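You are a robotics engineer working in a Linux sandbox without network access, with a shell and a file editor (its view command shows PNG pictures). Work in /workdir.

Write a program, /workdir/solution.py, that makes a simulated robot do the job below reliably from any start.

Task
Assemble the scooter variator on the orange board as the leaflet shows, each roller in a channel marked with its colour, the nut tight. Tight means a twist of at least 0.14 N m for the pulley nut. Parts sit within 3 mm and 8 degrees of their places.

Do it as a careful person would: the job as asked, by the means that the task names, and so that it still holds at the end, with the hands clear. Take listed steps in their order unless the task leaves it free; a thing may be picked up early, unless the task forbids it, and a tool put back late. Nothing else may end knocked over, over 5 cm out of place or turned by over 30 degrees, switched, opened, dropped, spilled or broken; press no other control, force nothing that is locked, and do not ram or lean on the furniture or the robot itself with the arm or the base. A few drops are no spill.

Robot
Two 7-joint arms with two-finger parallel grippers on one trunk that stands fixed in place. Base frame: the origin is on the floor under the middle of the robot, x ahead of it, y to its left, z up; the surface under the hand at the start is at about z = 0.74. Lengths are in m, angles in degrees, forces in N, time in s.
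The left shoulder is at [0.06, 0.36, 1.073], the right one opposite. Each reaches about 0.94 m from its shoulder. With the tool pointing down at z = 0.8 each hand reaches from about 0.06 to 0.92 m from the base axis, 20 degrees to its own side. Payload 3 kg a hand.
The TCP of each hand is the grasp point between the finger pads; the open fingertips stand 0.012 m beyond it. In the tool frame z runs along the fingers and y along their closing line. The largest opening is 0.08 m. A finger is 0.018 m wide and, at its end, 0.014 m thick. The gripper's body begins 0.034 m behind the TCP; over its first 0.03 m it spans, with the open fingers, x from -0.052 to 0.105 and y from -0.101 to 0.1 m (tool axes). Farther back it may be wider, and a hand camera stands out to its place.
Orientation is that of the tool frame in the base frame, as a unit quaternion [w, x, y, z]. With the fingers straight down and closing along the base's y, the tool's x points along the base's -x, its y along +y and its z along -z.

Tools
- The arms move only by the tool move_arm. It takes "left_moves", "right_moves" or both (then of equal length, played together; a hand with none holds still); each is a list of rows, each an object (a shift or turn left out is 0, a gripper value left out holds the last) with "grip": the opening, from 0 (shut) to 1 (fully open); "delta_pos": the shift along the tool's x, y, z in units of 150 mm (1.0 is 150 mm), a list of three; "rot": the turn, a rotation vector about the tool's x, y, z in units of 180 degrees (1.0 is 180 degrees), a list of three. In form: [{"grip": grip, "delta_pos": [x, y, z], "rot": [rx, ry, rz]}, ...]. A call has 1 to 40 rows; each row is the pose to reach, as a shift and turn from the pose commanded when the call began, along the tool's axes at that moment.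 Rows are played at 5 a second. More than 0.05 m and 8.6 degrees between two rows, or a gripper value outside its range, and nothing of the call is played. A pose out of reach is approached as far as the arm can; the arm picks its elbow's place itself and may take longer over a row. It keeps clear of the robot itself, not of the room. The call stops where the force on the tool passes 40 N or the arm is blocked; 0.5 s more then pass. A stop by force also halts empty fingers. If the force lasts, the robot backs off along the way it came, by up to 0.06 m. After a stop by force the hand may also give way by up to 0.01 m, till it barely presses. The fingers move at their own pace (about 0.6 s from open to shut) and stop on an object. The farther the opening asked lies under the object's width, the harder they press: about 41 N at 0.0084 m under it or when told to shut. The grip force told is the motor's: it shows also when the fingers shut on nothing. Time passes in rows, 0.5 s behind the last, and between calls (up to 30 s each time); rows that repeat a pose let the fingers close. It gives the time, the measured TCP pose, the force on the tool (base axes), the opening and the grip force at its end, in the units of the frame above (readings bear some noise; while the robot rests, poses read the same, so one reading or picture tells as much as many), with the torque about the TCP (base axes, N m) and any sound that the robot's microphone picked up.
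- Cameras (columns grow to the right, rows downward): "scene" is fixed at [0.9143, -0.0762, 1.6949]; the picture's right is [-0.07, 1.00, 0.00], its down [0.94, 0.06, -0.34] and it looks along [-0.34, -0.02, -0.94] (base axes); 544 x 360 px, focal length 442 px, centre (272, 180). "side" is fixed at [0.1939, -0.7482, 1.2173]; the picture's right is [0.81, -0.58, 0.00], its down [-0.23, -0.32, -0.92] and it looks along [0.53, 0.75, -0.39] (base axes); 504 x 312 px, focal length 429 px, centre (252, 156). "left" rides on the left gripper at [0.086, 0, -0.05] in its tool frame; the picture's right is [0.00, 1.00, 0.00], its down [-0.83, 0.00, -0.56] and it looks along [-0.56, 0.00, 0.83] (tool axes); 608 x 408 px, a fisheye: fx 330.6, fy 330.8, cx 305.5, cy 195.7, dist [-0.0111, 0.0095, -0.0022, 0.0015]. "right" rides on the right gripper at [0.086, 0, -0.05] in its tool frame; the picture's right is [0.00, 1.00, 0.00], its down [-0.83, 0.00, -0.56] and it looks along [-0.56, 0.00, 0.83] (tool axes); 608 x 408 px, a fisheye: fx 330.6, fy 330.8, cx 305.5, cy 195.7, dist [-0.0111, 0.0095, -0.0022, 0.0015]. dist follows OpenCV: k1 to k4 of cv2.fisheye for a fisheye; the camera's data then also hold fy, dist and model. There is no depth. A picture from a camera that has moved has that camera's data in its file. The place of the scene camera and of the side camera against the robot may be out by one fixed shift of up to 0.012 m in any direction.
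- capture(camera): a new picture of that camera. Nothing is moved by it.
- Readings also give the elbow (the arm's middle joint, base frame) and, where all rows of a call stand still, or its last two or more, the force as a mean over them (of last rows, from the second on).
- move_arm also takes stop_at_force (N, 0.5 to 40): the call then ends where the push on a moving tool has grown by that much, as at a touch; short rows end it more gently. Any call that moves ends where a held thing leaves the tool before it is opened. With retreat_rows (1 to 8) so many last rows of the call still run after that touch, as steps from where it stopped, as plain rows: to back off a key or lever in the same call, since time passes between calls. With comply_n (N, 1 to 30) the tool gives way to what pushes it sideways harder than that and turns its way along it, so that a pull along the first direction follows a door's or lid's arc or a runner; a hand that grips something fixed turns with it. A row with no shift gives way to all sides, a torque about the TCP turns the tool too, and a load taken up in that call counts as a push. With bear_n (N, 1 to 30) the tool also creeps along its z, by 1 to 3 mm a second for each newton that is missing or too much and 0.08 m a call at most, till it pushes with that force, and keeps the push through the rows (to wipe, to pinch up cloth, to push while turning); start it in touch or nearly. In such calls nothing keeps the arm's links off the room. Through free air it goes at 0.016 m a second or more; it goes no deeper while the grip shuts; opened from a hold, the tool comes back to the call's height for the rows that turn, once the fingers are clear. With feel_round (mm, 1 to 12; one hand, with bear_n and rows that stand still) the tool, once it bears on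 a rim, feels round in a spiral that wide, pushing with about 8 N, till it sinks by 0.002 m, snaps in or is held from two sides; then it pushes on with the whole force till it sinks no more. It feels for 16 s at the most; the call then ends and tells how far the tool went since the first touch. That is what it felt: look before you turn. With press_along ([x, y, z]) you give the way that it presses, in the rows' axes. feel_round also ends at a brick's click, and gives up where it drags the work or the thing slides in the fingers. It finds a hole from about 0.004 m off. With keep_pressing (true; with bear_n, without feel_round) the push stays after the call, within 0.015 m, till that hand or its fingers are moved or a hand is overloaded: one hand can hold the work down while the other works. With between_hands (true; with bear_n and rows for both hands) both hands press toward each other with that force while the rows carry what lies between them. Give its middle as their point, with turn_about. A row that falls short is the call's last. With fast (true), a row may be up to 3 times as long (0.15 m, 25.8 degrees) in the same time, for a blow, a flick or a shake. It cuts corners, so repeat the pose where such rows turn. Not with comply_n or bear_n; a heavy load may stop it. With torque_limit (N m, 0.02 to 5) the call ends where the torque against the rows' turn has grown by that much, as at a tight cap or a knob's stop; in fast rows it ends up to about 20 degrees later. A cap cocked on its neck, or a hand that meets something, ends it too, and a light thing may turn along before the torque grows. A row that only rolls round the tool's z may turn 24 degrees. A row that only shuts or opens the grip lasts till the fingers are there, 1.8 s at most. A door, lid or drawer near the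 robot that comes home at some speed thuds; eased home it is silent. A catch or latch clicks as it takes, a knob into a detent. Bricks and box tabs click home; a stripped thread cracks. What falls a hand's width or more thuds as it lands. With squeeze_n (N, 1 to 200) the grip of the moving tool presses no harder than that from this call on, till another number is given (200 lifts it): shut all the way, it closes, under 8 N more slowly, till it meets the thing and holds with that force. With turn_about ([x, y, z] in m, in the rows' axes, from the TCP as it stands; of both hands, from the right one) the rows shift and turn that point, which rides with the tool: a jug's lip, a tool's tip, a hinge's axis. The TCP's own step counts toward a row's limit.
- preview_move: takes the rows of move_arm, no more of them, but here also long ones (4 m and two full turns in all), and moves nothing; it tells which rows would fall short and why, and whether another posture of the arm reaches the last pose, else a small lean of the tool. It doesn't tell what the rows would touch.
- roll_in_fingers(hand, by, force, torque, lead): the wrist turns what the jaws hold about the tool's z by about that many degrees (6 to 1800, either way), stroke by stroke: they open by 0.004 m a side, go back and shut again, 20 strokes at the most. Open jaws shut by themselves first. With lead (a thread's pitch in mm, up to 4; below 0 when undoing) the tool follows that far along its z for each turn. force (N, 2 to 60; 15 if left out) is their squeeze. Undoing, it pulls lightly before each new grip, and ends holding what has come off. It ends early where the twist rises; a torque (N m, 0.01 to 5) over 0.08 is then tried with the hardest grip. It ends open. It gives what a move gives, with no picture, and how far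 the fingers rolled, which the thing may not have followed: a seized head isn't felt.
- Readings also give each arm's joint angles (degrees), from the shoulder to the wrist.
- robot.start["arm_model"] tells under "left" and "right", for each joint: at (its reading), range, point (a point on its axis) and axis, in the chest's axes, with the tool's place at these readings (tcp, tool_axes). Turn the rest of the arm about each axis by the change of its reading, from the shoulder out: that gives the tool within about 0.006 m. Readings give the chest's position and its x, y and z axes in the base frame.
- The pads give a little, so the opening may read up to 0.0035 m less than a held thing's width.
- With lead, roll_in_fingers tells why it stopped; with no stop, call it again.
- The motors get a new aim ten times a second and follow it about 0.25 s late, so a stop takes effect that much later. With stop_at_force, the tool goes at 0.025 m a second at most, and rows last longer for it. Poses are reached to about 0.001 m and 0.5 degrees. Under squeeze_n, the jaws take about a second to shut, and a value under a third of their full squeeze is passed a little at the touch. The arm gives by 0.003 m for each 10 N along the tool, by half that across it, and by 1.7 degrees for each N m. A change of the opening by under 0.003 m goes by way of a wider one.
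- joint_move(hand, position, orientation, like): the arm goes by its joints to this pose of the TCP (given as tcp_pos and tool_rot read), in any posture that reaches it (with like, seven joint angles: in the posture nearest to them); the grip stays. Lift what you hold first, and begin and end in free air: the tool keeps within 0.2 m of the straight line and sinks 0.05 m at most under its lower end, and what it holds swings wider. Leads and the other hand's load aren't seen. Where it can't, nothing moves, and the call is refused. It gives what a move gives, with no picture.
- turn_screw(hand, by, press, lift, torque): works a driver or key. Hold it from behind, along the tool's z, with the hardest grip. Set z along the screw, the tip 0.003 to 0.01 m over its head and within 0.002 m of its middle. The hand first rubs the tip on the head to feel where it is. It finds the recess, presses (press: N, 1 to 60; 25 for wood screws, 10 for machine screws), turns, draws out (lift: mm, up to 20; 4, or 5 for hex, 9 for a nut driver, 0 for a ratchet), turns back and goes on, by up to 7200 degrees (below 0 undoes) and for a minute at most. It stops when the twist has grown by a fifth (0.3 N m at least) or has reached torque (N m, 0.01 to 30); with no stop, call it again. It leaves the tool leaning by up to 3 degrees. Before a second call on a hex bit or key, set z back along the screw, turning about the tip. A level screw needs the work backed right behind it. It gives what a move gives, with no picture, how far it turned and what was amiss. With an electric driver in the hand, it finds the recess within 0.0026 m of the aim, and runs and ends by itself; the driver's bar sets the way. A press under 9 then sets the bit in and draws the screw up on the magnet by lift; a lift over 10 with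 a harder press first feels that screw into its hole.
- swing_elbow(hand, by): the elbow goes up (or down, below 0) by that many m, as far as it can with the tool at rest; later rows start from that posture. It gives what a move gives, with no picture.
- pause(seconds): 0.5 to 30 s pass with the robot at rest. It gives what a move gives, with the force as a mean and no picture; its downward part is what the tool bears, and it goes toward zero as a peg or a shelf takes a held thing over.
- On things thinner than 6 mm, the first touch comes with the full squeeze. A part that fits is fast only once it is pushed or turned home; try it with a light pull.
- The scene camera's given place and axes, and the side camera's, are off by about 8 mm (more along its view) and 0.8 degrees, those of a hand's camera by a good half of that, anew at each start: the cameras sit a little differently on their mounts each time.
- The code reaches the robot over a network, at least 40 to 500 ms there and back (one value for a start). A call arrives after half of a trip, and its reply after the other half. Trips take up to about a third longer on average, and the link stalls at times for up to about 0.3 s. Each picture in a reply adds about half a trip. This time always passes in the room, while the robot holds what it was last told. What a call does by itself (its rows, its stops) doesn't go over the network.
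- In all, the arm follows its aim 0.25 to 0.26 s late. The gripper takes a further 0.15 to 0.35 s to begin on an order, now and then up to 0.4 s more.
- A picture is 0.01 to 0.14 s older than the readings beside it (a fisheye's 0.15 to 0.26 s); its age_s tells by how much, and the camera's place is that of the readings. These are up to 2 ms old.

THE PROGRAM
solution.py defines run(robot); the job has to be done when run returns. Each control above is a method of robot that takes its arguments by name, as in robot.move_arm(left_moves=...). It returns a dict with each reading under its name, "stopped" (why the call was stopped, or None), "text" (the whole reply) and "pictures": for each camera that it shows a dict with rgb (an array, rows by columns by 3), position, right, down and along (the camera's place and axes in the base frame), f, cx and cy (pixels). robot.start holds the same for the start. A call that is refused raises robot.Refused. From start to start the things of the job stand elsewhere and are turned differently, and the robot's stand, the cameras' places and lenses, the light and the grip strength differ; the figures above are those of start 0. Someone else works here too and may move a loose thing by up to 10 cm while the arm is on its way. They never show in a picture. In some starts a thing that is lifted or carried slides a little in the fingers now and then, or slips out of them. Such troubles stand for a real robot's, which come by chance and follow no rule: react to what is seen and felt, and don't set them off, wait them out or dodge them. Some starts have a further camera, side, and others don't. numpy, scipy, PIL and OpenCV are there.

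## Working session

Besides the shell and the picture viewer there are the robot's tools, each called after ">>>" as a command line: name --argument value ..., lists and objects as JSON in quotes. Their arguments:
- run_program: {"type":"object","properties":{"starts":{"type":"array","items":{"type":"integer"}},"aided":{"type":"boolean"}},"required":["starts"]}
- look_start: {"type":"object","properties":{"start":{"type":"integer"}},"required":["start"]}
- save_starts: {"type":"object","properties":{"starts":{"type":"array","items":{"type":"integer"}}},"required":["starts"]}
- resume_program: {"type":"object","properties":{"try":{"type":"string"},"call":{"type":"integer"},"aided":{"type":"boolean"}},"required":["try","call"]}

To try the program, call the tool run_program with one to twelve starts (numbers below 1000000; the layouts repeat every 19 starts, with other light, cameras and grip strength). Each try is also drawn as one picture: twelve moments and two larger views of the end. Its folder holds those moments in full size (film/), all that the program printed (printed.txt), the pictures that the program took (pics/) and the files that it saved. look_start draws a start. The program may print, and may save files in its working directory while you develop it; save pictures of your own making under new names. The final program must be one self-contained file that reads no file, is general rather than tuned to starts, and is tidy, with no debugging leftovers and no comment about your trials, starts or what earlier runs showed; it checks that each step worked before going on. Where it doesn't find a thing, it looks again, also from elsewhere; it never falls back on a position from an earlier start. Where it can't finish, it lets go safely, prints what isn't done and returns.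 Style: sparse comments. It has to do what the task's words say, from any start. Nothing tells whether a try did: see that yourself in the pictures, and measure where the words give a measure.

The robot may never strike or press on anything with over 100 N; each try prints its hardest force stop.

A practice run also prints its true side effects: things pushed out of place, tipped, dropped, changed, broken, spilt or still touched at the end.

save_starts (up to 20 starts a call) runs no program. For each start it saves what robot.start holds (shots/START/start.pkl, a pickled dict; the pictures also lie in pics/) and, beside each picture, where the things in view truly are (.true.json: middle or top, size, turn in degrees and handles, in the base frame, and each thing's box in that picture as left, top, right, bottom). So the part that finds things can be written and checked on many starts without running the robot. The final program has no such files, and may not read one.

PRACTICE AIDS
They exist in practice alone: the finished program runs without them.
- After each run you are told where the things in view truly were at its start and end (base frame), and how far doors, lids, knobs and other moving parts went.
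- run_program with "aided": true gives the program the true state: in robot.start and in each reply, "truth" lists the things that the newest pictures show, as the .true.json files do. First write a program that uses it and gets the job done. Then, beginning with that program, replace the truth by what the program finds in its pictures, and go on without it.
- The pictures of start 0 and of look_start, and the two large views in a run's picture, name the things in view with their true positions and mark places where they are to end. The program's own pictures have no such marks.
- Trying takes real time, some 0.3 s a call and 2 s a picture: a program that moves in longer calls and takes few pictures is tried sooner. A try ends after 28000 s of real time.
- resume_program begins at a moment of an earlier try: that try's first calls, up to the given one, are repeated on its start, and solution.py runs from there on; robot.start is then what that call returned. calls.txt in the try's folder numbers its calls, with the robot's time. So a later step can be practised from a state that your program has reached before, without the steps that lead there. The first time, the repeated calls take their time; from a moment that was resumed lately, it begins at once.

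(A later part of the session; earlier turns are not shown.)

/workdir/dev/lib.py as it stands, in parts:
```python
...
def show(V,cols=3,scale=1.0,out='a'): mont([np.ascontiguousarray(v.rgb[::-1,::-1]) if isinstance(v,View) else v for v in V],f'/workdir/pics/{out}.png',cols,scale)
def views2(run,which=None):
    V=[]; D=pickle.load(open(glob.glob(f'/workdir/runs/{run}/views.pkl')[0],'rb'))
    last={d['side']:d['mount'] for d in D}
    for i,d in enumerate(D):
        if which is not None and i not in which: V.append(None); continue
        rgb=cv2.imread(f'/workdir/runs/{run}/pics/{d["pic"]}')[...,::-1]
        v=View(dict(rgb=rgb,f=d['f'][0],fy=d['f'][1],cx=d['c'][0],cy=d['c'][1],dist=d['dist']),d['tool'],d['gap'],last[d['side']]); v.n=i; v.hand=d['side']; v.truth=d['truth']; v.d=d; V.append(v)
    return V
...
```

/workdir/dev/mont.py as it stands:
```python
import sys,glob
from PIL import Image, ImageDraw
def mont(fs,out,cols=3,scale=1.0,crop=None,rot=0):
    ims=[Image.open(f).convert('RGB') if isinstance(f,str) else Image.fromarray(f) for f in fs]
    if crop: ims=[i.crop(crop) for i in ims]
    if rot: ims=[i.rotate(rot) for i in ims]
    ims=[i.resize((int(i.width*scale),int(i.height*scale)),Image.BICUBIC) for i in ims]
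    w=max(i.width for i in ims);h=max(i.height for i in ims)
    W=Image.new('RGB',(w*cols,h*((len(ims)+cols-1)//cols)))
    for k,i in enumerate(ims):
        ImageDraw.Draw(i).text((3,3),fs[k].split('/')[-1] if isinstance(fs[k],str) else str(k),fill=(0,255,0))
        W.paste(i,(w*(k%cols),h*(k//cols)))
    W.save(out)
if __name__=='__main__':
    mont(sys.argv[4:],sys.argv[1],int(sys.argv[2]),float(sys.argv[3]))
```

```bash
cd /workdir && cut -c1-210 runs/017_start0/log.txt | head -190
```

```text
SURVEY #0 t=0 cpu=0
  find_pulley v10,11,12,13 q=0.61 n=971 [ 752.4 -100.8  749.7] r[ -0.2   0.4 168.2]
TROUBLE #44 t=61 cpu=13 there is no clear view of the place None
  find_pulley v14 q=0.74 n=523 [ 752.1 -103.9  751.9] r[  0.4  -0.1 168.1]
TROUBLE #48 t=83 cpu=14 there is no clear view of the place None
  find_pulley v15 q=0.72 n=561 [ 751.2 -100.5  752.3] r[ -0.2   0.8 168.1]
  find_pulley v16 q=0.71 n=567 [ 752.2 -101.   752.1] r[  0.2   0.6 168.1]
TROUBLE #54 t=95 cpu=16 there is no clear view of the place None
TROUBLE #54 t=95 cpu=16 there is no clear view of the place None
TROUBLE #54 t=95 cpu=16 there is no clear view of the place None
  find_pulley v17 q=0.67 n=549 [ 753.3 -102.3  752.4] r[  0.2   0.4 168. ]
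  calibrate err=0.50 mount [-4.1 -1.7  0.3] r[-0.   0.5  0.1] pulley [ 751.1 -102.5  750.8] r[ -0.2   0.2 168.3]
TROUBLE #57 t=100 cpu=17 there is no clear view of the place None
  find_pulley v18 q=0.69 n=554 [752.  -99.7 749.5] r[ -0.5  -0.3 168.4]
TROUBLE #61 t=112 cpu=19 there is no clear view of the place None
TROUBLE #61 t=112 cpu=19 there is no clear view of the place None
  find_pulley v19 q=0.73 n=568 [ 749.  -101.2  749.6] r[  0.   -0.4 168.3]
TROUBLE #64 t=118 cpu=20 there is no clear view of the place None
  find_pulley v20 q=0.70 n=567 [ 752.8 -100.3  749.8] r[ -0.2   0.  168.4]
TROUBLE #67 t=126 cpu=21 there is no clear view of the place None
  find_pulley v21 q=0.69 n=554 [ 750.  -100.4  749.5] r[ -0.1  -0.1 168.3]
  calibrate err=0.25 mount [ 3.2 -4.8  3.3] r[ 0.2 -1.4  1.3] pulley [ 751.3 -102.1  743.3] r[ -0.1   0.  166.5]
  survey v10,11,12,13 q=0.32 n=5299 d=[-0.5  0.5 -0.2] r[-0.  -0.  -0.2]
TROUBLE #70 t=132 cpu=22 the pulley was moved during the survey None
SURVEY #70 t=132 cpu=22
  find_pulley v32,33,34,35 q=0.59 n=1162 [ 751.2 -105.2  742.7] r[ -2.5   0.4 166.4]
  survey v32,33,34,35 q=0.34 n=4958 d=[-0.2  0.  -0.1] r[ 0. -0. -0.]
TROUBLE #115 t=198 cpu=36 the pulley was moved during the survey None
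SURVEY #115 t=198 cpu=36
  find_pulley v46,47,48,49 q=0.53 n=1144 [ 752.  -104.1  741.5] r[ -0.9  -0.2 166.7]
  survey v46,47,48,49 q=0.36 n=5278 d=[-0.5 -0.2 -0.3] r[-0.2  0.1  0. ]
  channels [210 330  90  30 150 270]
  board q=0.38 [ 728.  -106.   751.8] r[-0.   0.  -0.1]
TROUBLE #160 t=276 cpu=60 there is no clear view of the place None
TROUBLE #160 t=276 cpu=61 there is no clear view of the place None
  recognise [712. -36.] v50,51  -> drive sleeve q=0.43 <blue roller [ 3.8 62.6 12.9] tilt 90>
  recognise [614. -46.] v51,52  -> slide guide q=0.53 <slide guide [ 2.8 -2.3 13. ] tilt 0>
  recognise [ 796. -170.] v53,54  -> drive sleeve q=0.52 <slide guide [68.7 -5.   3.7] tilt 0>
  recognise [622. -94.] v52,51  -> nut q=0.39 <slide guide [-10.4  43.9  10.8] tilt 0>
  recognise [ 636. -294.] v55,56  -> washer q=0.64 <thick washer [1.  0.9 9.3] tilt 0>
  ADD washer [ 644.  -295.9  752.7] r[-178.4   -0.     0.9] 
  recognise [ 668. -388.] v56,55  -> drive sleeve q=0.50 <drive sleeve [ 2.   2.8 12.7] tilt 0>
  recognise [ 622. -134.] v52,51  -> nut q=0.41 <slide guide [-9.3 76.5 10.6] tilt 0>
  #184 joint_move stopped=None F=[0.1, -0.4, -0.9] gap=0.0 at [0.4398, -0.4798, 1.0697]
  recognise [ 674. -588.] v57,58  -> slide guide q=0.34 <brake pad carton [ 18.9 -31.4   7.2] tilt 0>
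  recognise [ 600. -584.] v58,57  -> yellow roller q=0.30 <spark plug carton [  3.1 -32.   -0.2] tilt 0>
  recognise [ 686. -152.] v59,60  -> drive sleeve q=0.38 <orange job board [ 27.8  46.8 -10.6] tilt 0>
  recognise [ 690. -132.] v61,62  -> drive sleeve q=0.41 <orange job board [28.1 42.9  2.1] tilt 0>
  recognise [ 774. -372.] v63,64  -> nut q=0.59 <pulley nut [ 0.1 -0.3 10.6] tilt 0>
  ADD nut [ 782.9 -366.7  746.4] r[-175.7  -36.1   -6.3] 
  recognise [760. -38.] v65,66  -> drive sleeve q=0.64 <orange job board [-43.8 -43.3  -0.9] tilt 0>
  ADD drive sleeve [773.8 -61.7 753.9] r[ 15.  131.6 109.2] 
  recognise [818. -56.] v67,68  -> drive sleeve q=0.57 <variator pulley [-50.8 -46.1  50.8] tilt 0>
  recognise [ 716. -162.] v69,70  -> drive sleeve q=0.36 <orange job board [ 27.6  48.  -14.6] tilt 0>
  recognise [590. -74.] v61,52  -> slide guide q=0.37 <slide guide [23.4 15.4 11.9] tilt 0>
  recognise [ 856. -170.] v54,68  -> slide guide q=0.48 <slide guide [-1.8 -1.2 11.2] tilt 0>
  recognise [ 912. -266.] v54,71  -> nut q=0.42 <slide guide [-47.4  99.1  -2.9] tilt 0>
  recognise [588. -10.] v52,61  -> None q=0.00 <slide guide [ 25. -34.   4.] tilt 0>
  recognise [588. -92.] v60,52  -> slide guide q=0.34 <slide guide [35.6 39.  -0.4] tilt 0>
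  recognise [ 468. -132.] v52,72  -> ramp plate q=0.46 <ramp plate [ 1.2  2.3 13.8] tilt 0>
  recognise [ 906. -320.] v71,73  -> nut q=0.40 <pulley nut [-129.1  -53.7   -3.8] tilt 0>
  recognise [ 758. -172.] v74,75  -> None q=0.00 <orange job board [-28.  67.  -2.] tilt 0>
  recognise [ 906. -104.] v76,77  -> slide guide q=0.30 <slide guide [-42.7 -68.2  12.4] tilt 0>
  recognise [ 848. -108.] v68,76  -> None q=0.00 <slide guide [  9. -53.   4.] tilt 0>
  recognise [ 746. -306.] v78,79  -> slide guide q=0.32 <pulley nut [ 43.1 -63.9   7.9] tilt 0>
  recognise [ 900. -294.] v73,71  -> drive sleeve q=0.37 <slide guide [-55.9 135.1  -5.8] tilt 0>
  recognise [ 746. -256.] v80,81  -> nut q=0.36 <thick washer [-97.4 -39.1  13.5] tilt 0>
  recognise [734.  80.] v66,65  -> blue roller q=0.45 <blue roller [-5.4 -4.8 13.1] tilt 90>
  #262 joint_move stopped=None F=[0.4, -0.6, -0.5] gap=0.0 at [0.4402, -0.4794, 1.0696]
  recognise [732. 138.] v82,83  -> blue roller q=0.61 <blue roller [-1.1  0.2  2.1] tilt 90>
  ADD blue roller [731.1 139.8 760.9] r[  0.9 127.7 126.1] 
  recognise [732.  22.] v66,65  -> blue roller q=0.54 <blue roller [-3.7 -2.6 13.7] tilt 90>
  recognise [464. 588.] v84,85  -> None q=0.00 <folded orange t-shirt [70. 53. 14.] tilt 0>
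  recognise [602.  32.] v52,50  -> slide guide q=0.45 <slide guide [-1.8  2.5  1.6] tilt 0>
  recognise [520. 574.] v84,85  -> None q=0.00 <folded orange t-shirt [14. 67. 14.] tilt 0>
  recognise [660. 142.] v82,83  -> yellow roller q=0.62 <yellow roller [-0.1 -0.4  0.5] tilt 90>
  ADD yellow roller [660.1 140.4 762.5] r[  0.2 129.3 125.1] 
  recognise [658.  82.] v82,52  -> yellow roller q=0.39 <yellow roller [-0.3  0.   0.4] tilt 90>
  recognise [660.  24.] v51,50  -> yellow roller q=0.71 <yellow roller [-1.3 -3.5 11.1] tilt 90>
  ADD yellow roller [661.3  27.5 751.9] r[  2.1 124.8 127.8] 
  recognise [752. 586.] v86,87  -> slide guide q=0.41 <duster [136.8  50.4 -12.3] tilt None>
  recognise [806. 190.] v82,88  -> nut q=0.44 <blue roller [-65.2 -49.8  20.7] tilt 90>
  recognise [422. 498.] v84,85  -> None q=0.00 <yellow roller [ 238. -358.    8.] tilt 90>
  recognise [810. 384.] v89,90  -> None q=0.00 <orange t-shirt [ 48. -87.  29.] tilt None>
  recognise [366. 514.] v84,91  -> nut q=0.34 <folded orange t-shirt [170.2 133.5  22.1] tilt 0>
  recognise [468. 498.] v84,85  -> None q=0.00 <folded orange t-shirt [ 66. 143.  14.] tilt 0>
  recognise [590.  72.] v52,82  -> drive sleeve q=0.36 <slide guide [ 19.4 -63.7   8.6] tilt 0>
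  recognise [744. 310.] v82,88  -> None q=0.00 <blue roller [ -14. -170.    8.] tilt 90>
  recognise [ 596. -382.] v56,78  -> None q=0.00 <drive sleeve [76. -6. 19.] tilt 0>
  recognise [514. 498.] v84,85  -> None q=0.00 <folded orange t-shirt [ 20. 143.  14.] tilt 0>
  recognise [754. 528.] v86,87  -> slide guide q=0.40 <folded orange t-shirt [-197.2  106.2   -7.7] tilt 0>
  recognise [598. 166.] v83,92  -> None q=0.00 <yellow roller [ 62. -26.   8.] tilt 90>
  recognise [696. 188.] v82,83  -> None q=0.00 <blue roller [ 34. -48.   8.] tilt 90>
  recognise [492. 598.] v84,85  -> None q=0.00 <orange t-shirt [ 366. -301.   29.] tilt None>
  recognise [744. 322.] v88,90  -> None q=0.00 <orange t-shirt [114. -25.  29.] tilt None>
  recognise [638. 188.] v92,83  -> None q=0.00 <yellow roller [ 22. -48.   8.] tilt 90>
  recognise [ 738. -600.] v57,58  -> None q=0.00 <drive sleeve [-66. 212.  19.] tilt 0>
  recognise [624. 188.] v92,83  -> None q=0.00 <yellow roller [ 36. -48.   8.] tilt 90>
  recognise [678. 510.] v86,87  -> slide guide q=0.33 <orange t-shirt [ 165.9 -219.7   17.8] tilt None>
  recognise [ 758. -598.] v57,58  -> None q=0.00 <drive sleeve [-86. 210.  19.] tilt 0>
  recognise [574. 502.] v84,93  -> None q=0.00 <folded orange t-shirt [-40. 139.  14.] tilt 0>
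  recognise [ 584. -308.] v55,56  -> None q=0.00 <thick washer [61. 13.  7.] tilt 0>
  recognise [ 584. -212.] v59,72  -> drive sleeve q=0.35 <thick washer [ 56.3 -77.5  -2. ] tilt 0>
  recognise [854. 174.] v88,94  -> None q=0.00 <orange t-shirt [  4. 123.  29.] tilt None>
  recognise [616. 496.] v93,84  -> None q=0.00 <orange t-shirt [ 242. -199.   29.] tilt None>
  recognise [ 588. -196.] v59,72  -> None q=0.00 <thick washer [ 57. -99.   7.] tilt 0>
  recognise [656. 502.] v93,95  -> None q=0.00 <folded orange t-shirt [-105.  144.   -6.] tilt 0>
  recognise [ 584. -270.] v60,55  -> nut q=0.40 <thick washer [ 55.  -24.7   0.1] tilt 0>
  recognise [ 584. -334.] v55,56  -> None q=0.00 <thick washer [61. 39.  7.] tilt 0>
  recognise [724. 588.] v86,87  -> None q=0.00 <folded orange t-shirt [-173.   58.   -6.] tilt 0>
  #306 joint_move stopped=None F=[-0.5, -0.2, 1.1] gap=0.0002 at [0.4399, 0.4795, 1.0701]
  recognise [ 642. -230.] v96,97  -> None q=0.00 <thick washer [  3. -65.   7.] tilt 0>
  recognise [592. 136.] v92,98  -> None q=0.00 <yellow roller [68.  4.  8.] tilt 90>
  recognise [852. -78.] v68,76  -> None q=0.00 <slide guide [  5. -83.   4.] tilt 0>
  recognise [700. 536.] v86,87  -> nut q=0.37 <orange t-shirt [ 163.  -230.3   21.3] tilt None>
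  recognise [870. 190.] v88,99  -> None q=0.00 <orange t-shirt [-12. 107.  29.] tilt None>
  recognise [886.   8.] v68,99  -> slide guide q=0.40 <blue roller [-148.     3.3    2.7] tilt 90>
  recognise [908. 436.] v89,100  -> nut q=0.30 <orange t-shirt [ -45.1 -149.1   35.5] tilt None>
  recognise [764. 380.] v89,90  -> None q=0.00 <orange t-shirt [ 94. -83.  29.] tilt None>
  recognise [850. 418.] v89,100  -> None q=0.00 <orange t-shirt [   8. -121.   29.] tilt None>
  recognise [754. 270.] v88,82  -> None q=0.00 <orange t-shirt [104.  27.  29.] tilt None>
  recognise [ 844. -390.] v73,63  -> None q=0.00 <pulley nut [-61.  23.   2.] tilt 0>
  recognise [ 322. -330.] v101,102  -> nut q=0.35 <ramp plate [165.1 209.  -14.2] tilt 0>
  recognise [866.  34.] v99,68  -> slide guide q=0.44 <blue roller [-148.     4.     2.9] tilt 90>
  recognise [ 314. -302.] v101,102  -> None q=0.00 <ramp plate [158. 171.  -9.] tilt 0>
  recognise [ 470. -110.] v72,52  -> washer q=0.43 <ramp plate [ 4.3 -5.2  3.3] tilt 0>
  recognise [882. -50.] v68,77  -> drive sleeve q=0.50 <slide guide [-50.1 -99.3  -5.3] tilt 0>
  recognise [ 320. -502.] v103,104  -> nut q=0.36 <green flat box left front ear [ 127.2 -243.5  -17.5] tilt None>
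  recognise [848. -20.] v68,77  -> slide guide q=0.33 <slide guide [  -5.  -128.3    9.1] tilt 0>
  recognise [ 320. -286.] v101,102  -> None q=0.00 <ramp plate [152. 155.  -9.] tilt 0>
  recognise [ 484. -174.] v72,105  -> None q=0.00 <ramp plate [-12.  43.  -9.] tilt 0>
  recognise [ 506. -162.] v72,105  -> None q=0.00 <ramp plate [-34.  31.  -9.] tilt 0>
TROUBLE #338 t=777 cpu=240 there is no clear view of the place None
TROUBLE #338 t=777 cpu=240 there is no clear view of the place None
  recognise [976. 250.] v100,99  -> None q=0.00 <blue roller [-246. -110.    8.] tilt 90>
TROUBLE #338 t=777 cpu=242 there is no clear view of the place None
TROUBLE #338 t=777 cpu=242 there is no clear view of the place None
  recognise [922. -64.] v76,75  -> slide guide q=0.44 <slide guide [ -86.  -115.1    3.5] tilt 0>
  recognise [818. -56.] v67,68 True -> slide guide q=0.57 <variator pulley [-66.8 -46.3  51.5] tilt 0>
  recognise [732.  22.] v66,65 True -> blue roller q=0.52 <blue roller [-3.8 -2.6 13.7] tilt 90>
  recognise [614. -46.] v51,52 True -> slide guide q=0.50 <slide guide [ 2.8 -1.8 12.5] tilt 0>
  recognise [ 796. -170.] v53,54 True -> None q=0.00 <slide guide [61.  9.  4.] tilt 0>
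  recognise [882. -50.] v68,77 True -> slide guide q=0.30 <slide guide [ -33.8 -113.5    9.8] tilt 0>
  recognise [ 668. -388.] v56,55 True -> None q=0.00 <drive sleeve [ 4. -0. 19.] tilt 0>
  recognise [ 856. -170.] v54,68 True -> slide guide q=0.50 <slide guide [1.6 3.2 5.3] tilt 0>
  recognise [ 468. -132.] v52,72 True -> ramp plate q=0.44 <ramp plate [ 1.3  2.5 13.7] tilt 0>
  recognise [602.  32.] v52,50 True -> slide guide q=0.54 <slide guide [-1.6 -1.   2.5] tilt 0>
  recognise [734.  80.] v66,65 True -> blue roller q=0.48 <blue roller [-7.3 -1.6  7.6] tilt 90>
  recognise [922. -64.] v76,75 True -> slide guide q=0.47 <slide guide [-75.2 -83.2   0.5] tilt 0>
  recognise [806. 190.] v82,88 True -> slide guide q=0.35 <blue roller [-60.7 -51.7  19.5] tilt 90>
  ADD slide guide [816.8 -55.7 752.5] r[ 84.8 -37.9  18.1] 
  ADD slide guide [603.6  35.  756.5] r[-62.6  14.1 -51.7] 
  ADD blue roller [733.7  26.6 749.3] r[  2.6 126.8 125.3] 
  ADD slide guide [610.2 -41.7 746. ] r[ -37.  -172.4    1.9] 
  ADD blue roller [737.3  83.6 755.4] r[   2.5 -122.5 -129.6] 
  ADD ramp plate [ 470.8 -133.3  732.2] r[ -0.   -0.  106.7] 
SEARCHED #338 t=777 cpu=532 missing {'yellow roller': 1}
CHOOSE #338 t=777 cpu=534 yellow roller right at [660.1 140.4 762.5] cost 1.9 width 18.0 open 32.0 lean 10 twist 95
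  refit v106,107 q=0.25 n=126 d=[ 0.6 -0.2 -1. ] r[ 3.1 -1.3 -0. ]
  refit v107 q=0.52 n=45 d=[ 0. -0.  0.] r[0. 0. 0.]
  hover yellow roller right at [659.3 139.  755.2] cost 1.9 width 18.0 open 32.0 lean 10 twist 92 <yellow roller [0.7 1.  7.8] tilt 90>
  align 0 err [ 0.  -0.6 -0.2]
  align 1 err [ 0.6 -0.4  0.3]
  took gap 17.6 load [-0.6  0.  17.7]
PUT #349 t=826 cpu=535 yellow roller [ 0.  31.3 61.5]
  check_load v108 q=0.20 n=24 d=[-0.1 -0.3  0. ] r[ 0. -0. -0.]
  check_load roller v108 q=0.38 n=28 local=[-0.1 35.2 85.4] d=8.2 <yellow roller [1.  2.5 7.3] tilt 89>
  refit_pulley v108 q=0.61 n=332 d=[2.2 0.2 2.3] r[ 0.1 -0.1  0.3]
  align 8 err [ 0.3 -0.7 -1.8]
  #361 move_arm stopped=stopped in row 3 (right hand): the force on the tool changed F=[-1.6, 0.6, 1.8] gap=0.0176 at [0.7424, -0.133, 0.837]
  check_load v109 q=0.18 n=24 d=[-0.1 -0.4  0. ] r[ 0. -0. -0.]
  check_load roller v109 q=0.38 n=24 local=[-2.3 28.2 81.2] d=6.7 <yellow roller [-1.1 -4.2 12. ] tilt 90>
  refit_pulley v109 q=0.60 n=339 d=[-0.7 -0.2 -0. ] r[-0.   0.1  0. ]
  align 8 err [-0.   0.  -1.7]
  #374 move_arm stopped=stopped in row 3 (right hand): the force on the tool changed F=[1.5, 0.0, 1.7] gap=0.0172 at [0.7431, -0.1336, 0.8373]
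  check_load v110 q=0.20 n=24 d=[-0.  -0.2 -0. ] r[ 0. -0. -0.]
  check_load roller v110 q=0.38 n=28 local=[-0.3 36.2 87.5] d=8.2 <yellow roller [0.2 3.2 7.8] tilt 89>
  refit_pulley v110 q=0.57 n=351 d=[0.4 0.3 0.1] r[ 0.  -0.  -0.1]
  align 8 err [-0.7  0.  -1.7]
  #387 move_arm stopped=stopped in row 3 (right hand): the force on the tool changed F=[-1.4, 0.5, 1.4] gap=0.0174 at [0.7425, -0.1329, 0.837]
  check_load v111 q=0.19 n=24 d=[-0.  -0.2 -0. ] r[ 0. -0. -0.]
  check_load roller v111 q=0.38 n=28 local=[-1.1 35.4 86.4] d=8.2 <yellow roller [0.7 2.7 7.9] tilt 90>
  refit_pulley v111 q=0.59 n=349 d=[-0.1 -0.1 -0.1] r[-0.  -0.   0.1]
  align 8 err [ 0.2 -0.7 -1.8]
  #400 move_arm stopped=stopped in row 3 (right hand): the force on the tool changed F=[-2.1, -0.1, 3.5] gap=0.0174 at [0.7425, -0.1335, 0.8371]
  check_load v112 q=0.21 n=24 d=[-0.1 -0.4  0. ] r[0. 0. 0.]
  check_load roller v112 q=0.38 n=28 local=[-0.9 34.8 87.5] d=8.3 <yellow roller [0.4 3.1 6.9] tilt 90>
  refit_pulley v112 q=0.59 n=348 d=[ 0.  -0.1  0.2] r[ 0.1 -0.1 -0. ]
  align 8 err [ 0.1 -0.  -1.3]
  #413 move_arm stopped=stopped in row 3 (right hand): the force on the tool changed F=[-1.8, -0.2, 3.8] gap=0.0174 at [0.7439, -0.1333, 0.837]
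```

```bash
cd /workdir && grep -v "^  recognise" runs/017_start7/log.txt | cut -c1-170 | head -120; grep -c recognise runs/017_start7/log.txt
```

```text
SURVEY #0 t=0 cpu=1
  find_pulley v10,11,12,13 q=0.52 n=1127 [692.9  37.6 750.9] r[  -1.1    0.1 -177.4]
TROUBLE #44 t=60 cpu=13 there is no clear view of the place None
  find_pulley v14 q=0.74 n=560 [703.9  35.3 745.3] r[   0.6    1.3 -178.1]
TROUBLE #48 t=82 cpu=14 there is no clear view of the place None
  find_pulley v15 q=0.72 n=568 [700.1  34.4 745.1] r[  -1.2   -0.9 -178. ]
  find_pulley v16 q=0.72 n=564 [700.7  35.1 745.4] r[  -1.4   -0.2 -178.1]
TROUBLE #54 t=94 cpu=17 there is no clear view of the place None
  find_pulley v17 q=0.74 n=571 [703.8  34.1 745.7] r[   1.     0.9 -178.1]
  calibrate err=0.28 mount [-1.1 -3.4  0.4] r[-1.  -0.   0.2] pulley [702.   33.8 745.2] r[   0.1   -0.2 -178.2]
TROUBLE #57 t=101 cpu=18 there is no clear view of the place None
  find_pulley v18 q=0.65 n=551 [695.1  33.9 745.5] r[  -0.7   -0.3 -177.7]
TROUBLE #61 t=115 cpu=19 there is no clear view of the place None
TROUBLE #61 t=115 cpu=19 there is no clear view of the place None
  find_pulley v19 q=0.66 n=569 [701.4  27.7 746.3] r[   0.3   -0.3 -177.5]
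TROUBLE #64 t=121 cpu=20 there is no clear view of the place None
  find_pulley v20 q=0.64 n=567 [696.   38.1 746.3] r[  -1.     0.  -177.6]
  find_pulley v21 q=0.65 n=389 [692.9  34.2 748.7] r[  -0.8   -0.4 -177.4]
  calibrate err=0.86 mount [-4.3  5.6 -0. ] r[-0.4  0.1  0.2] pulley [701.5  34.3 751.3] r[  -0.3    0.3 -177.7]
  survey v10,11,12,13 q=0.45 n=5495 d=[0.3 0.  0.2] r[ 0.2  0.  -0.1]
  channels [ 90 330 210 270 150  30]
  board q=0.37 [678.9  46.3 751.7] r[ 0.  0. -0.]
TROUBLE #70 t=133 cpu=36 there is no clear view of the place None
TROUBLE #70 t=133 cpu=36 there is no clear view of the place None
  ADD washer [ 594.8 -144.5  761.1] r[-179.5    0.     1.5] 
  ADD nut [ 681.4 -236.9  756.3] r[-177.   -17.8    0.8] 
  ADD slide guide [833.2 -55.9 745.9] r[124.6  -9.3 125. ] 
  ADD ramp plate [ 424.2 -229.9  739.3] r[  0.7   0.2 114.4] 
  ADD slide guide [624.1 139.2 751.3] r[178.9  -3.1  -0.6] 
  ADD yellow roller [609.7 174.8 755.3] r[  2.  130.5 122.2] 
  ADD yellow roller [609.9 233.4 755.6] r[   0.  -129.  -125.5] 
  ADD yellow roller [608.1 288.5 752.5] r[  2.  123.5 129.1] 
  ADD slide guide [792.   66.2 749.7] r[-179.2   -3.6    0.7] 
  ADD drive sleeve [736.   91.2 753. ] r[68.3 70.5 70.7] 
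  ADD nut [756.4  51.8 751.4] r[-88.9 -26.7 125.1] 
TROUBLE #204 t=480 cpu=149 there is no clear view of the place None
TROUBLE #204 t=480 cpu=150 there is no clear view of the place None
  ADD blue roller [680.6 174.6 755.2] r[  0.7 129.2 124.7] 
  ADD blue roller [680.9 233.2 755.4] r[  0.5 128.7 125.3] 
SEARCHED #232 t=552 cpu=186 missing {'blue roller': 1}
CHOOSE #232 t=552 cpu=188 yellow roller left at [609.9 233.4 755.6] cost 1.4 width 18.0 open 32.0 lean 2 twist 58
  refit v74,75 q=0.75 n=83 d=[-1.1 -0.8 -1.4] r[ 0.3 -1.5 -0. ]
  refit v75 q=0.80 n=27 d=[-0.  0. -0.] r[-0.  0. -0.]
  hover yellow roller left at [611.  232.  754.8] cost 1.5 width 18.0 open 32.0 lean 2 twist 56 <yellow roller [-1.  -0.   8.2] tilt 90>
  align 0 err [ 0.7 -0.8  0.6]
  align 6 err [-0.3  0.4 -0.4]
  took gap 17.0 load [ 0.2  0.  18.3]
PUT #249 t=589 cpu=189 yellow roller [ 0.  31.3 61.5]
  check_load v76 q=0.25 n=13 d=[-0.   0.4  0. ] r[ 0. -0.  0.]
  check_load roller v76 q=0.85 n=10 local=[ 0.1 36.  88.4] d=0.2 <yellow roller [-0.3  4.9  5.4] tilt 91>
  refit_pulley v76 q=0.17 n=415 d=[ 0.7  0.6 -0.8] r[ 0.1 -0.7  0.2]
FIND_PULLEY_AGAIN #252 t=595 cpu=191
  refit_pulley v77 q=0.71 n=548 d=[-0.3 -0.2 -5.9] r[ 0.1  0.  -0.5]
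PUT #255 t=600 cpu=191 yellow roller [ 0.  31.3 61.5]
  check_load v78 q=0.25 n=13 d=[0.  0.1 0. ] r[-0. -0. -0.]
  check_load roller v78 q=0.61 n=17 local=[-0.1 32.2 79.3] d=10.9 <yellow roller [-0.2  5.7 12.4] tilt 91>
  refit_pulley v78 q=0.58 n=415 d=[-0.6 -0.5  0.3] r[-0.   0.1  0.3]
PUT #258 t=605 cpu=194 yellow roller [ 0.  31.3 61.5]
  check_load v79 q=0.70 n=13 d=[-0.  0. -0.] r[-0.  0. -0.]
  refit_pulley v79 q=0.60 n=423 d=[-0.2 -0.1 -0. ] r[ 0.   0.1 -0.2]
  align 1 err [-0.2 -0.1  0.2]
  let_go at local [ 0.4 31.4 65.4] gap 17.0
  refit_pulley v80 q=0.67 n=481 d=[-0.8  0.3 -0.1] r[-0.1  0.   0.3]
  is_seated roller v80 q=0.58 n=19 local=[ 0.3 31.2 61.5] d=0.3 <yellow roller [ 0.6 -0.5  6. ] tilt 90>
CHOOSE #268 t=619 cpu=195 yellow roller left at [608.1 288.5 752.5] cost 1.6 width 18.0 open 32.0 lean 3 twist 51
  refit v81,82 q=0.27 n=92 d=[ 0.4 -1.6 -1. ] r[ 0.4 -3.1 -0. ]
  refit v82 q=0.84 n=43 d=[-0. -0. -0.] r[ 0. -0. -0.]
  hover yellow roller left at [611.  290.2 755.2] cost 1.8 width 18.0 open 32.0 lean 2 twist 50 <yellow roller [ 0.  -0.2  7.8] tilt 90>
  align 1 err [-0.3 -0.  -0.3]
  align 1 err [ 0.2  0.4 -0.4]
  took gap 17.3 load [-0.2  0.  18.4]
PUT #280 t=638 cpu=196 yellow roller [ 27.1 -15.7  61.5]
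  check_load v83 q=0.36 n=24 d=[-0.   0.2  0. ] r[-0. -0. -0.]
  check_load roller v83 q=0.48 n=28 local=[ 29.7 -16.6  89.6] d=7.5 <yellow roller [ 2.8 -1.1  5.8] tilt 92>
  refit_pulley v83 q=0.63 n=385 d=[ 1.8  0.4 -0.2] r[ 0.3  0.  -0.1]
  align 1 err [-0.2 -0.2 -0.1]
  #285 move_arm stopped=stopped in row 3 (left hand): the force on the tool changed  F=[1.0, -0.3, 0.7] gap=0.0173 at [0.6739, 0.0493, 0.8377]
  check_load v84 q=0.38 n=24 d=[-0.   0.2  0. ] r[-0. -0. -0.]
  check_load roller v84 q=0.48 n=28 local=[ 30.7 -17.7  88.3] d=7.3 <yellow roller [ 2.7 -1.2  5.4] tilt 91>
  refit_pulley v84 q=0.63 n=367 d=[0.2 0.2 0.2] r[0.1 0.1 0.1]
  align 1 err [-0.9  0.  -0.4]
  #291 move_arm stopped=stopped in row 3 (left hand): the force on the tool changed  F=[0.4, -0.1, -0.1] gap=0.0171 at [0.6744, 0.0491, 0.8377]
  check_load v85 q=0.41 n=24 d=[-0.   0.2 -0. ] r[-0. -0. -0.]
  check_load roller v85 q=0.47 n=28 local=[ 30.5 -17.1  89.2] d=7.3 <yellow roller [ 1.8 -0.5  5.4] tilt 91>
  refit_pulley v85 q=0.64 n=368 d=[-0.3  0.1 -0. ] r[-0.  0. -0.]
  align 8 err [ 0.2 -0.5 -0. ]
  #304 move_arm stopped=stopped in row 3 (left hand): the force on the tool changed  F=[0.6, 0.4, -0.2] gap=0.0171 at [0.6733, 0.0485, 0.8377]
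  check_load v86 q=0.41 n=24 d=[-0.   0.2  0. ] r[-0. -0. -0.]
  check_load roller v86 q=0.51 n=28 local=[ 29.5 -16.7  88.5] d=7.2 <yellow roller [ 2.4 -1.1  5. ] tilt 91>
  refit_pulley v86 q=0.62 n=373 d=[-0.2 -0.4  0.2] r[-0.1  0.1  0. ]
  align 1 err [0.6 0.3 0.1]
  #310 move_arm stopped=stopped in row 3 (left hand): the force on the tool changed  F=[-0.5, 0.3, -0.8] gap=0.0171 at [0.6738, 0.0508, 0.8378]
  check_load v87 q=0.41 n=24 d=[-0.   0.2  0. ] r[-0. -0. -0.]
  check_load roller v87 q=0.50 n=26 local=[ 27.5 -15.8  87.2] d=5.1 <yellow roller [-0.6  0.6  7.2] tilt 91>
  refit_pulley v87 q=0.63 n=369 d=[ 0.1 -0.  -0.3] r[ 0.  -0.2  0. ]
  align 1 err [-0.5 -0.2 -0.1]
  #316 move_arm stopped=stopped in row 3 (left hand): the force on the tool changed  F=[0.8, 0.3, 0.5] gap=0.0171 at [0.6739, 0.0482, 0.8378]
  check_load v88 q=0.42 n=24 d=[-0.   0.2 -0. ] r[-0. -0. -0.]
  check_load roller v88 q=0.52 n=28 local=[ 30.6 -17.2  88.5] d=7.3 <yellow roller [ 2.4 -0.8  5.1] tilt 91>
  refit_pulley v88 q=0.61 n=370 d=[0.  0.1 0. ] r[-0.   0.1 -0. ]
  align 1 err [ 0.1  0.2 -0.4]
  #322 move_arm stopped=stopped in row 2 (left hand): the force on the tool changed  F=[0.1, 0.6, 0.0] gap=0.0171 at [0.6747, 0.0504, 0.8377]
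TROUBLE #323 t=698 cpu=211 the yellow roller jams over its seat None
STAGE #324 t=699 cpu=211 yellow roller
  align 1 err [-0.6  0.5  0.6]
  let_go at local [225.8 -13.7   6.4] gap 17.1
CHOOSE #330 t=710 cpu=211 yellow roller left at [475.6  39.4 751.5] cost 1.4 width 18.0 open 32.0 lean 0 twist -45
  refit v89,90 q=0.31 n=106 d=[-0.1 -2.4  0.7] r[-0.5  1.  -0. ]
  refit v90 q=0.27 n=69 d=[-0. -0.  0.] r[ 0.  0. -0.]
TROUBLE #336 t=720 cpu=214 the yellow roller isn't where it was [475.6  39.4 751.5]
LOOK_AROUND #337 t=723 cpu=214 [475.6  39.4 751.5]
  ADD yellow roller [476.   39.2 749.7] r[ 47.7 -96.7 -95.2] 
  #368 joint_move stopped=None F=[-0.7, 0.5, 0.5] gap=0.0 at [0.4401, -0.4801, 1.0697]
  ADD yellow roller [611.2 174.  754.8] r[  2.1 128.9 123.7] 
SEARCHED #380 t=823 cpu=251 missing {'blue roller': 1}
CHOOSE #380 t=823 cpu=251 yellow roller left at [476.   39.2 749.7] cost 1.4 width 18.0 open 32.0 lean 1 twist -45
  refit v104,105 q=0.35 n=105 d=[ 0.6 -1.4 -0.1] r[-1.9 -1.5  0. ]
  refit v105 q=0.08 n=36 d=[-0. -0.  0.] r[-0. -0.  0.]
TROUBLE #387 t=854 cpu=252 the yellow roller isn't where it was [476.   39.2 749.7]
LOOK_AROUND #388 t=856 cpu=252 [476.   39.2 749.7]
476
```

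```bash
cd /workdir && grep -v "^  recognise" runs/017_start9/log.txt | cut -c1-170 | head -110; grep -c recognise runs/017_start9/log.txt
```

```text
SURVEY #0 t=0 cpu=0
  find_pulley v10,11,12,13 q=0.54 n=852 [553.6  28.7 745.9] r[-0.9 -2.1 92.8]
TROUBLE #44 t=70 cpu=12 there is no clear view of the place None
  find_pulley v14 q=0.69 n=554 [557.3  28.4 746.6] r[-2.  -2.  92.3]
TROUBLE #48 t=92 cpu=13 there is no clear view of the place None
  find_pulley v15 q=0.76 n=528 [552.5  27.1 746.4] r[-1.5 -1.5 92.4]
  find_pulley v16 q=0.75 n=546 [554.   29.5 746.6] r[-1.4 -2.  92.3]
TROUBLE #54 t=105 cpu=16 there is no clear view of the place None
  find_pulley v17 q=0.74 n=542 [557.7  27.2 747. ] r[-1.9 -1.8 92.4]
  calibrate err=0.28 mount [-2.5  0.8  1.2] r[-0.2  0.4 -0.7] pulley [555.2  27.4 746.9] r[-1.7 -1.7 93.1]
TROUBLE #57 t=113 cpu=17 there is no clear view of the place None
  find_pulley v18 q=0.74 n=566 [556.1  27.7 747.2] r[-1.9 -1.7 92.7]
TROUBLE #61 t=128 cpu=18 there is no clear view of the place None
  find_pulley v19 q=0.75 n=556 [554.5  26.7 747.3] r[-1.7 -1.8 92.8]
  find_pulley v20 q=0.76 n=572 [554.3  27.2 747.1] r[-1.9 -1.6 92.7]
TROUBLE #67 t=141 cpu=20 there is no clear view of the place None
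  find_pulley v21 q=0.75 n=552 [555.9  26.7 747.3] r[-1.8 -1.4 92.7]
  calibrate err=0.24 mount [-1.1 -0.3 -1.7] r[-0.1  0.2 -0. ] pulley [555.2  26.7 748.5] r[-1.7 -1.6 92.9]
  survey v10,11,12,13 q=0.48 n=2697 d=[ 0.4  0.6 -0.1] r[-0.  -0.  -0.1]
  channels [330 210  90  30 150 270]
  board q=0.48 [677.3  -4.7 751.6] r[-0.   0.   0.3]
  ADD ramp plate [738.8 -87.6 750. ] r[ 0.3 -0.1  2. ] 
  ADD washer [ 595.4 -195.1  760.4] r[180.    0.1   0.4] 
  ADD drive sleeve [ 513.9 -280.4  750.6] r[69.7 67.7 68.3] 
  ADD blue roller [680.1 124.2 759.3] r[   1.  -129.7 -124. ] 
  ADD blue roller [679.5 182.7 759.5] r[   2.  -128.2 -124.5] 
  ADD slide guide [728.2 192.5 756.1] r[  -7.1 -127.4  121.1] 
  ADD slide guide [790.1 239.9 756.3] r[170.1  57.7   2.5] 
  ADD yellow roller [610.  123.2 759.8] r[   0.9 -133.6 -119.9] 
  ADD yellow roller [610.  182.7 760.2] r[  0.5 129.5 124.6] 
  ADD slide guide [492.7  76.4 748. ] r[-58.9 -81.1  61.4] 
  ADD nut [ 666.5 -350.5  743.4] r[-176.9  -29.8   -0.3] 
  ADD nut [812.1 583.5 772.5] r[-80.9  47.4  48. ] 
  #213 joint_move stopped=None F=[0.8, 0.4, 0.8] gap=0.0001 at [0.4393, 0.4803, 1.0702]
  ADD yellow roller [606.4 240.5 756.8] r[  0.5 127.2 126.9] 
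SEARCHED #250 t=623 cpu=167 missing {'blue roller': 1}
CHOOSE #250 t=623 cpu=169 yellow roller left at [606.4 240.5 756.8] cost 1.3 width 18.0 open 32.0 lean 0 twist 57
  refit v79,80 q=0.40 n=82 d=[-0.7 -0.9 -1.6] r[ 1.4 -1.8 -0. ]
  refit v80 q=0.66 n=36 d=[-0. -0.  0.] r[ 0. -0. -0.]
  hover yellow roller left at [610.6 239.1 757.8] cost 1.5 width 18.0 open 32.0 lean 1 twist 57 <yellow roller [0.4 0.9 5.2] tilt 90>
  align 0 err [-0.5 -0.2 -0.2]
  align 0 err [-0.3 -0.5 -0.3]
  took gap 17.0 load [ 0.3  0.  18.6]
PUT #260 t=653 cpu=170 yellow roller [-27.1 -15.7  61.5]
  check_load v81 q=0.39 n=16 d=[-0.   0.5 -0. ] r[0. 0. 0.]
  check_load roller v81 q=0.57 n=14 local=[-31.7 -18.4  84. ] d=5.1 <yellow roller [-3.1  3.9  5.8] tilt 91>
  refit_pulley v81 q=0.60 n=397 d=[ 0.5  1.  -1.2] r[-0.2 -0.2 -0. ]
  align 5 err [ 0.2  0.  -0.2]
  let_go at local [-26.8 -15.4  70.1] gap 17.2
  refit_pulley v82 q=0.65 n=467 d=[ 0.4  0.1 -0.1] r[ 0.1 -0.  -0.1]
  is_seated roller v82 q=0.92 n=23 local=[-27.1 -15.1  61.4] d=0.6 <yellow roller [ 0.8 -1.   3. ] tilt 92>
CHOOSE #274 t=673 cpu=173 yellow roller left at [610.  182.7 760.2] cost 3.0 width 18.0 open 32.0 lean 30 twist 62
  refit v83,84 q=0.61 n=103 d=[-0.9 -1.2 -1.5] r[-0.7  1.1  0. ]
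  refit v84 q=0.49 n=36 d=[ 0. -0.  0.] r[0. 0. 0.]
  hover yellow roller left at [610.9 181.1 759. ] cost 3.0 width 18.0 open 32.0 lean 30 twist 63 <yellow roller [0.1 0.9 4. ] tilt 90>
  align 5 err [ 0.3 -0.9  0.2]
  align 2 err [-0.2  0.3 -0.5]
  took gap 17.1 load [ 0.2  0.  18.3]
PUT #291 t=698 cpu=174 yellow roller [ 27.1 -15.7  61.5]
  #292 move_arm stopped=stopped in row 10 (left hand): the held thing left the tool; F=[0.5, -0.2, 0.6] gap=0.0 at [0.606, 0.1504, 0.8168]
TROUBLE #292 t=701 cpu=174 the yellow roller slipped out of the fingers [606.  150.4 816.8]
LOOK_AROUND #293 t=703 cpu=174 [606.  150.4 816.8]
FIND_PULLEY_AGAIN #302 t=716 cpu=175
  refit_pulley v88 q=0.75 n=533 d=[-1.1 -1.2 -0.4] r[0.1 0.3 0.5]
  ADD blue roller [680.5 182.2 760.3] r[   0.7 -127.  -126.9] 
  ADD blue roller [680.9 124.7 761. ] r[   2.5 -128.1 -124.3] 
  ADD yellow roller [610.6 124.7 761. ] r[   4.7 -131.2 -119.1] 
  ADD yellow roller [651.7 130.3 760.5] r[  0.5 130.3 123.7] 
TROUBLE #346 t=854 cpu=212 there is no clear view of the place None
TROUBLE #346 t=854 cpu=212 there is no clear view of the place None
  ADD blue roller [679.9 240.1 760. ] r[  0.2 125.  129.3] 
  ADD slide guide [492.2  76.7 752.3] r[-72.4 -69.2  73.9] 
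  ADD slide guide [728.8 192.1 756.5] r[-90.2   5.5  -6.5] 
SEARCHED #346 t=854 cpu=257 missing {}
CHOOSE #346 t=854 cpu=258 yellow roller left at [651.7 130.3 760.5] cost 2.2 width 18.0 open 32.0 lean 20 twist 65
  refit v100,101 q=0.61 n=113 d=[ 0.3 -1.7 -1.3] r[ 0.4 -3.1 -0. ]
  refit v101 q=0.45 n=51 d=[ 0.  0. -0.] r[0. 0. 0.]
  hover yellow roller left at [651.5 128.9 758.9] cost 2.5 width 18.0 open 32.0 lean 20 twist 62 <yellow roller [-0.5  1.1  5.1] tilt 90>
  align 1 err [0.3 0.1 0.3]
  align 1 err [0.2 0.5 0.4]
  took gap 17.4 load [-0.6  0.  18.4]
PUT #358 t=904 cpu=259 yellow roller [ 27.1 -15.7  61.5]
  check_load v102 q=0.45 n=24 d=[ 0.2 -0.6 -0. ] r[-0.  0.  0.]
  check_load roller v102 q=0.55 n=24 local=[ 27.  -17.1  84.4] d=5.5 <yellow roller [1.1 1.4 4.4] tilt 85>
  refit_pulley v102 q=0.62 n=361 d=[0.5 0.  0.5] r[-0.1  0.5 -0.2]
  align 2 err [-0.2  0.   0.6]
  #364 move_arm stopped=stopped in row 3 (left hand): the force on the tool changed  F=[-0.4, -1.1, -1.2] gap=0.0174 at [0.5662, 0.0565, 0.8366]
  let_go at local [ 27.3 -15.4  70.1] gap 17.4
  refit_pulley v103 q=0.66 n=549 d=[ 0.4 -0.5 -0.3] r[-0.1 -0.2 -0.1]
  is_seated roller v103 q=0.83 n=28 local=[ 26.7 -15.3  61.9] d=0.7 <yellow roller [-0.3 -1.2  2.8] tilt 88>
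CHOOSE #369 t=922 cpu=264 blue roller left at [680.9 124.7 761. ] cost 0.4 width 18.0 open 32.0 lean 2 twist -112
  refit v104,105 q=0.75 n=103 d=[ 0.9 -2.  -0.5] r[ 0.5 -0.7 -0. ]
  refit v105 q=0.90 n=36 d=[ 0.  0. -0.] r[-0.  0. -0.]
  hover blue roller left at [680.  124.2 759.1] cost 0.5 width 18.0 open 32.0 lean 2 twist -113 <blue roller [ 1.  -0.2  3.9] tilt 90>
  align 0 err [ 0.3  0.4 -0.2]
  align 1 err [-0.2  1.  -0.5]
  took gap 17.4 load [ 0.2  0.  18.7]
STAGE #381 t=953 cpu=265 blue roller
  align 1 err [-0.1 -0.6 -1. ]
  let_go at local [216.9  87.1  10.4] gap 17.4
CHOOSE #388 t=967 cpu=267 blue roller left at [680.5 182.2 760.3] cost 0.0 width 23.0 open 37.0 lean 0 twist -28
  refit v106,107 q=0.63 n=121 d=[ 0.3 -1.7 -1. ] r[ 3.1 -1.2 -0. ]
  refit v107 q=0.62 n=66 d=[ 0. -0.  0.] r[0. 0. 0.]
  refit v106,107,108 q=0.58 n=162 d=[-0.2 -0.4 -0.4] r[ 1.  -0.3  0. ]
  refit v108 q=0.48 n=42 d=[-0.  0. -0.] r[-0.  0.  0.]
  hover blue roller left at [680.4 180.8 758.2] cost 0.4 width 18.0 open 32.0 lean 4 twist 60 <blue roller [0.6 1.2 4.8] tilt 90>
  align 1 err [-0.6  0.1  0.7]
  align 3 err [-0.4 -0.2 -0.4]
  took gap 17.3 load [ 0.4  0.  18. ]
STAGE #405 t=996 cpu=269 blue roller
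396
```

```bash
cd /workdir/dev && cat > u1.py <<'EOF'
from lib import *
V=views2('017_start0',[50,52,54,56,66,68]); W=views2('017_start9',range(22,40)); U=views2('017_start7',range(22,50))
show([V[50],V[54],V[56],V[66],W[26],W[30],U[30],U[36],U[40]],3,1.0)
EOF
python3 u1.py; grep "^  recognise" ../runs/017_start9/log.txt | head -50 | cut -c1-130
```

```text
  recognise [736. -86.] v22,23  -> ramp plate q=0.79 <ramp plate [0.2 0.6 8. ] tilt 0>
  recognise [ 734. -546.] v24,25  -> blue roller q=0.36 <fork seal carton [-14.5  16.9  -1.6] tilt 0>
  recognise [ 734. -508.] v24,25  -> blue roller q=0.35 <fork seal carton [-15.8 -14.3  -2.1] tilt 0>
  recognise [ 700. -512.] v24,25  -> blue roller q=0.37 <fork seal carton [ 17.1 -14.3  -1.6] tilt 0>
  recognise [ 700. -546.] v24,25  -> blue roller q=0.33 <fork seal carton [16.3 16.8 -0.2] tilt 0>
  recognise [ 586. -194.] v26,27  -> washer q=0.85 <thick washer [-0.4  0.1  1.6] tilt 0>
  recognise [ 562. -486.] v28,29  -> nut q=0.38 <spark plug carton [ -0.1 -32.9 -10.7] tilt 0>
  recognise [612. -20.] v30,31  -> None q=0.00 <orange job board [68. 15. -2.] tilt 0>
  recognise [ 618. -496.] v24,28  -> drive sleeve q=0.37 <pulley nut [ 28.2 151.4  -8.7] tilt 0>
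  recognise [ 648. -494.] v24,29  -> slide guide q=0.41 <pulley nut [ 12.4 156.9  -2.1] tilt 0>
  recognise [ 616. -560.] v28,25  -> slide guide q=0.45 <pulley nut [ 54.2 210.3  -2.5] tilt 0>
  recognise [ 552. -532.] v28,29  -> drive sleeve q=0.41 <pulley nut [ 96.  184.5  -6.6] tilt 0>
  recognise [ 652. -562.] v24,25  -> nut q=0.36 <pulley nut [ -0.3 202.4  -3.9] tilt 0>
  recognise [542. -44.] v30,31  -> slide guide q=0.33 <variator pulley [13.9 65.2 44. ] tilt 2>
  recognise [ 530. -276.] v26,32  -> drive sleeve q=0.61 <drive sleeve [-0.9  0.4  1.4] tilt 90>
  recognise [578. -36.] v30,31  -> nut q=0.35 <variator pulley [-22.9  67.9  42. ] tilt 2>
  recognise [ 572. -528.] v28,29  -> nut q=0.44 <spark plug carton [ -7.3 -13.    0.5] tilt 0>
  recognise [850. -20.] v33,34  -> drive sleeve q=0.41 <ramp plate [-120.5  -52.    -4. ] tilt 0>
  recognise [ 574. -568.] v28,29  -> drive sleeve q=0.38 <pulley nut [ 94.4 193.9  -4.5] tilt 0>
  recognise [842. -66.] v33,35  -> nut q=0.44 <ramp plate [-117.5  -10.5   -1.2] tilt 0>
  recognise [ 698. -204.] v36,37  -> slide guide q=0.49 <thick washer [-99.4   8.    7.2] tilt 0>
  recognise [822. -70.] v33,35  -> slide guide q=0.32 <ramp plate [-94.  -13.2  -4.1] tilt 0>
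  recognise [840. -46.] v33,34  -> slide guide q=0.36 <ramp plate [-102.9  -35.    -0.8] tilt 0>
  recognise [ 700. -154.] v38,39  -> None q=0.00 <ramp plate [39. 67.  3.] tilt 0>
  recognise [ 822. -134.] v33,35  -> None q=0.00 <ramp plate [-83.  47.   3.] tilt 0>
  recognise [678. 128.] v40,41  -> blue roller q=0.66 <blue roller [ 0.9 -0.2  3.7] tilt 90>
  recognise [678. 188.] v41,40  -> blue roller q=0.68 <blue roller [ 1.5 -0.7  3.5] tilt 90>
  recognise [676. 246.] v40,42  -> blue roller q=0.43 <blue roller [3.3 1.6 0.8] tilt 90>
  recognise [728. 194.] v41,40  -> slide guide q=0.64 <slide guide [ 0.8 -1.5  2.9] tilt 0>
  recognise [788. 240.] v42,43  -> slide guide q=0.77 <slide guide [-1.1 -1.9  2.7] tilt 0>
  recognise [610. 126.] v40,41  -> yellow roller q=0.63 <yellow roller [1.  0.8 3.2] tilt 90>
  recognise [606. 180.] v41,44  -> yellow roller q=0.60 <yellow roller [ 1.  -0.7  2.8] tilt 90>
  recognise [608. 242.] v44,41  -> yellow roller q=0.46 <yellow roller [-0.1 -0.2  0.8] tilt 90>
  recognise [610.  82.] v45,46  -> slide guide q=0.56 <yellow roller [-1.4 41.6  4.6] tilt 90>
  recognise [624.  24.] v46,31  -> None q=0.00 <orange job board [ 56. -29.  -2.] tilt 0>
  recognise [614.  56.] v47,48  -> drive sleeve q=0.38 <yellow roller [-4.6 57.4 -3.6] tilt 90>
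  recognise [820.   0.] v33,34  -> drive sleeve q=0.31 <ramp plate [-87.3 -70.5   2.5] tilt 0>
  recognise [492.  76.] v49,50  -> slide guide q=0.65 <variator pulley [ 60.3 -49.4  54. ] tilt 2>
  recognise [800. 274.] v43,42  -> None q=0.00 <slide guide [-11. -36.   4.] tilt 0>
  recognise [512.  80.] v51,52  -> drive sleeve q=0.46 <variator pulley [ 56.4 -34.3  49.9] tilt 2>
  recognise [328. 598.] v53,54  -> None q=0.00 <folded orange t-shirt [156. 143.  14.] tilt 0>
  recognise [556. 272.] v42,55  -> slide guide q=0.48 <slide guide [ 0.1 -0.9  2.7] tilt 0>
  recognise [552.  98.] v49,51  -> None q=0.00 <yellow roller [59. 26.  8.] tilt 90>
  recognise [742. 292.] v42,43  -> slide guide q=0.31 <blue roller [-40.  -53.1  25.4] tilt 90>
  recognise [ 594. -130.] v56,57  -> None q=0.00 <thick washer [  1. -65.   7.] tilt 0>
  recognise [496. -28.] v58,59  -> slide guide q=0.36 <variator pulley [56.6 56.6 44.8] tilt 2>
  recognise [ 664. -346.] v27,60  -> nut q=0.63 <pulley nut [-1.5 -0.5  1.6] tilt 0>
  recognise [850. 144.] v41,43  -> slide guide q=0.42 <slide guide [-68.8  79.2  -0.3] tilt 0>
  recognise [850. 164.] v43,61  -> slide guide q=0.35 <slide guide [-70.6  76.5  11.2] tilt 0>
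  recognise [760. 484.] v62,63  -> slide guide q=0.35 <orange t-shirt [ 48.4 -81.9  40. ] tilt None>[ WARN:0@0.232] global loadsave.cpp:275 findDecoder imread_('/workdir/runs/017_start0/pics/164_right.png'): can't open/read file: check file path/integrity
Traceback (most recent call last):
  File "/workdir/dev/u1.py", line 2, in <module>
    V=views2('017_start0',[50,52,54,56,66,68]); W=views2('017_start9',range(22,40)); U=views2('017_start7',range(22,50))
  File "/workdir/dev/lib.py", line 40, in views2
    rgb=cv2.imread(f'/workdir/runs/{run}/pics/{d["pic"]}')[...,::-1]
        ~~~~~~~~~~~~~~~~~~~~~~~~~~~~~~~~~~~~~~~~~~~~~~~~~~^^^^^^^^^^
TypeError: 'NoneType' object is not subscriptable
```

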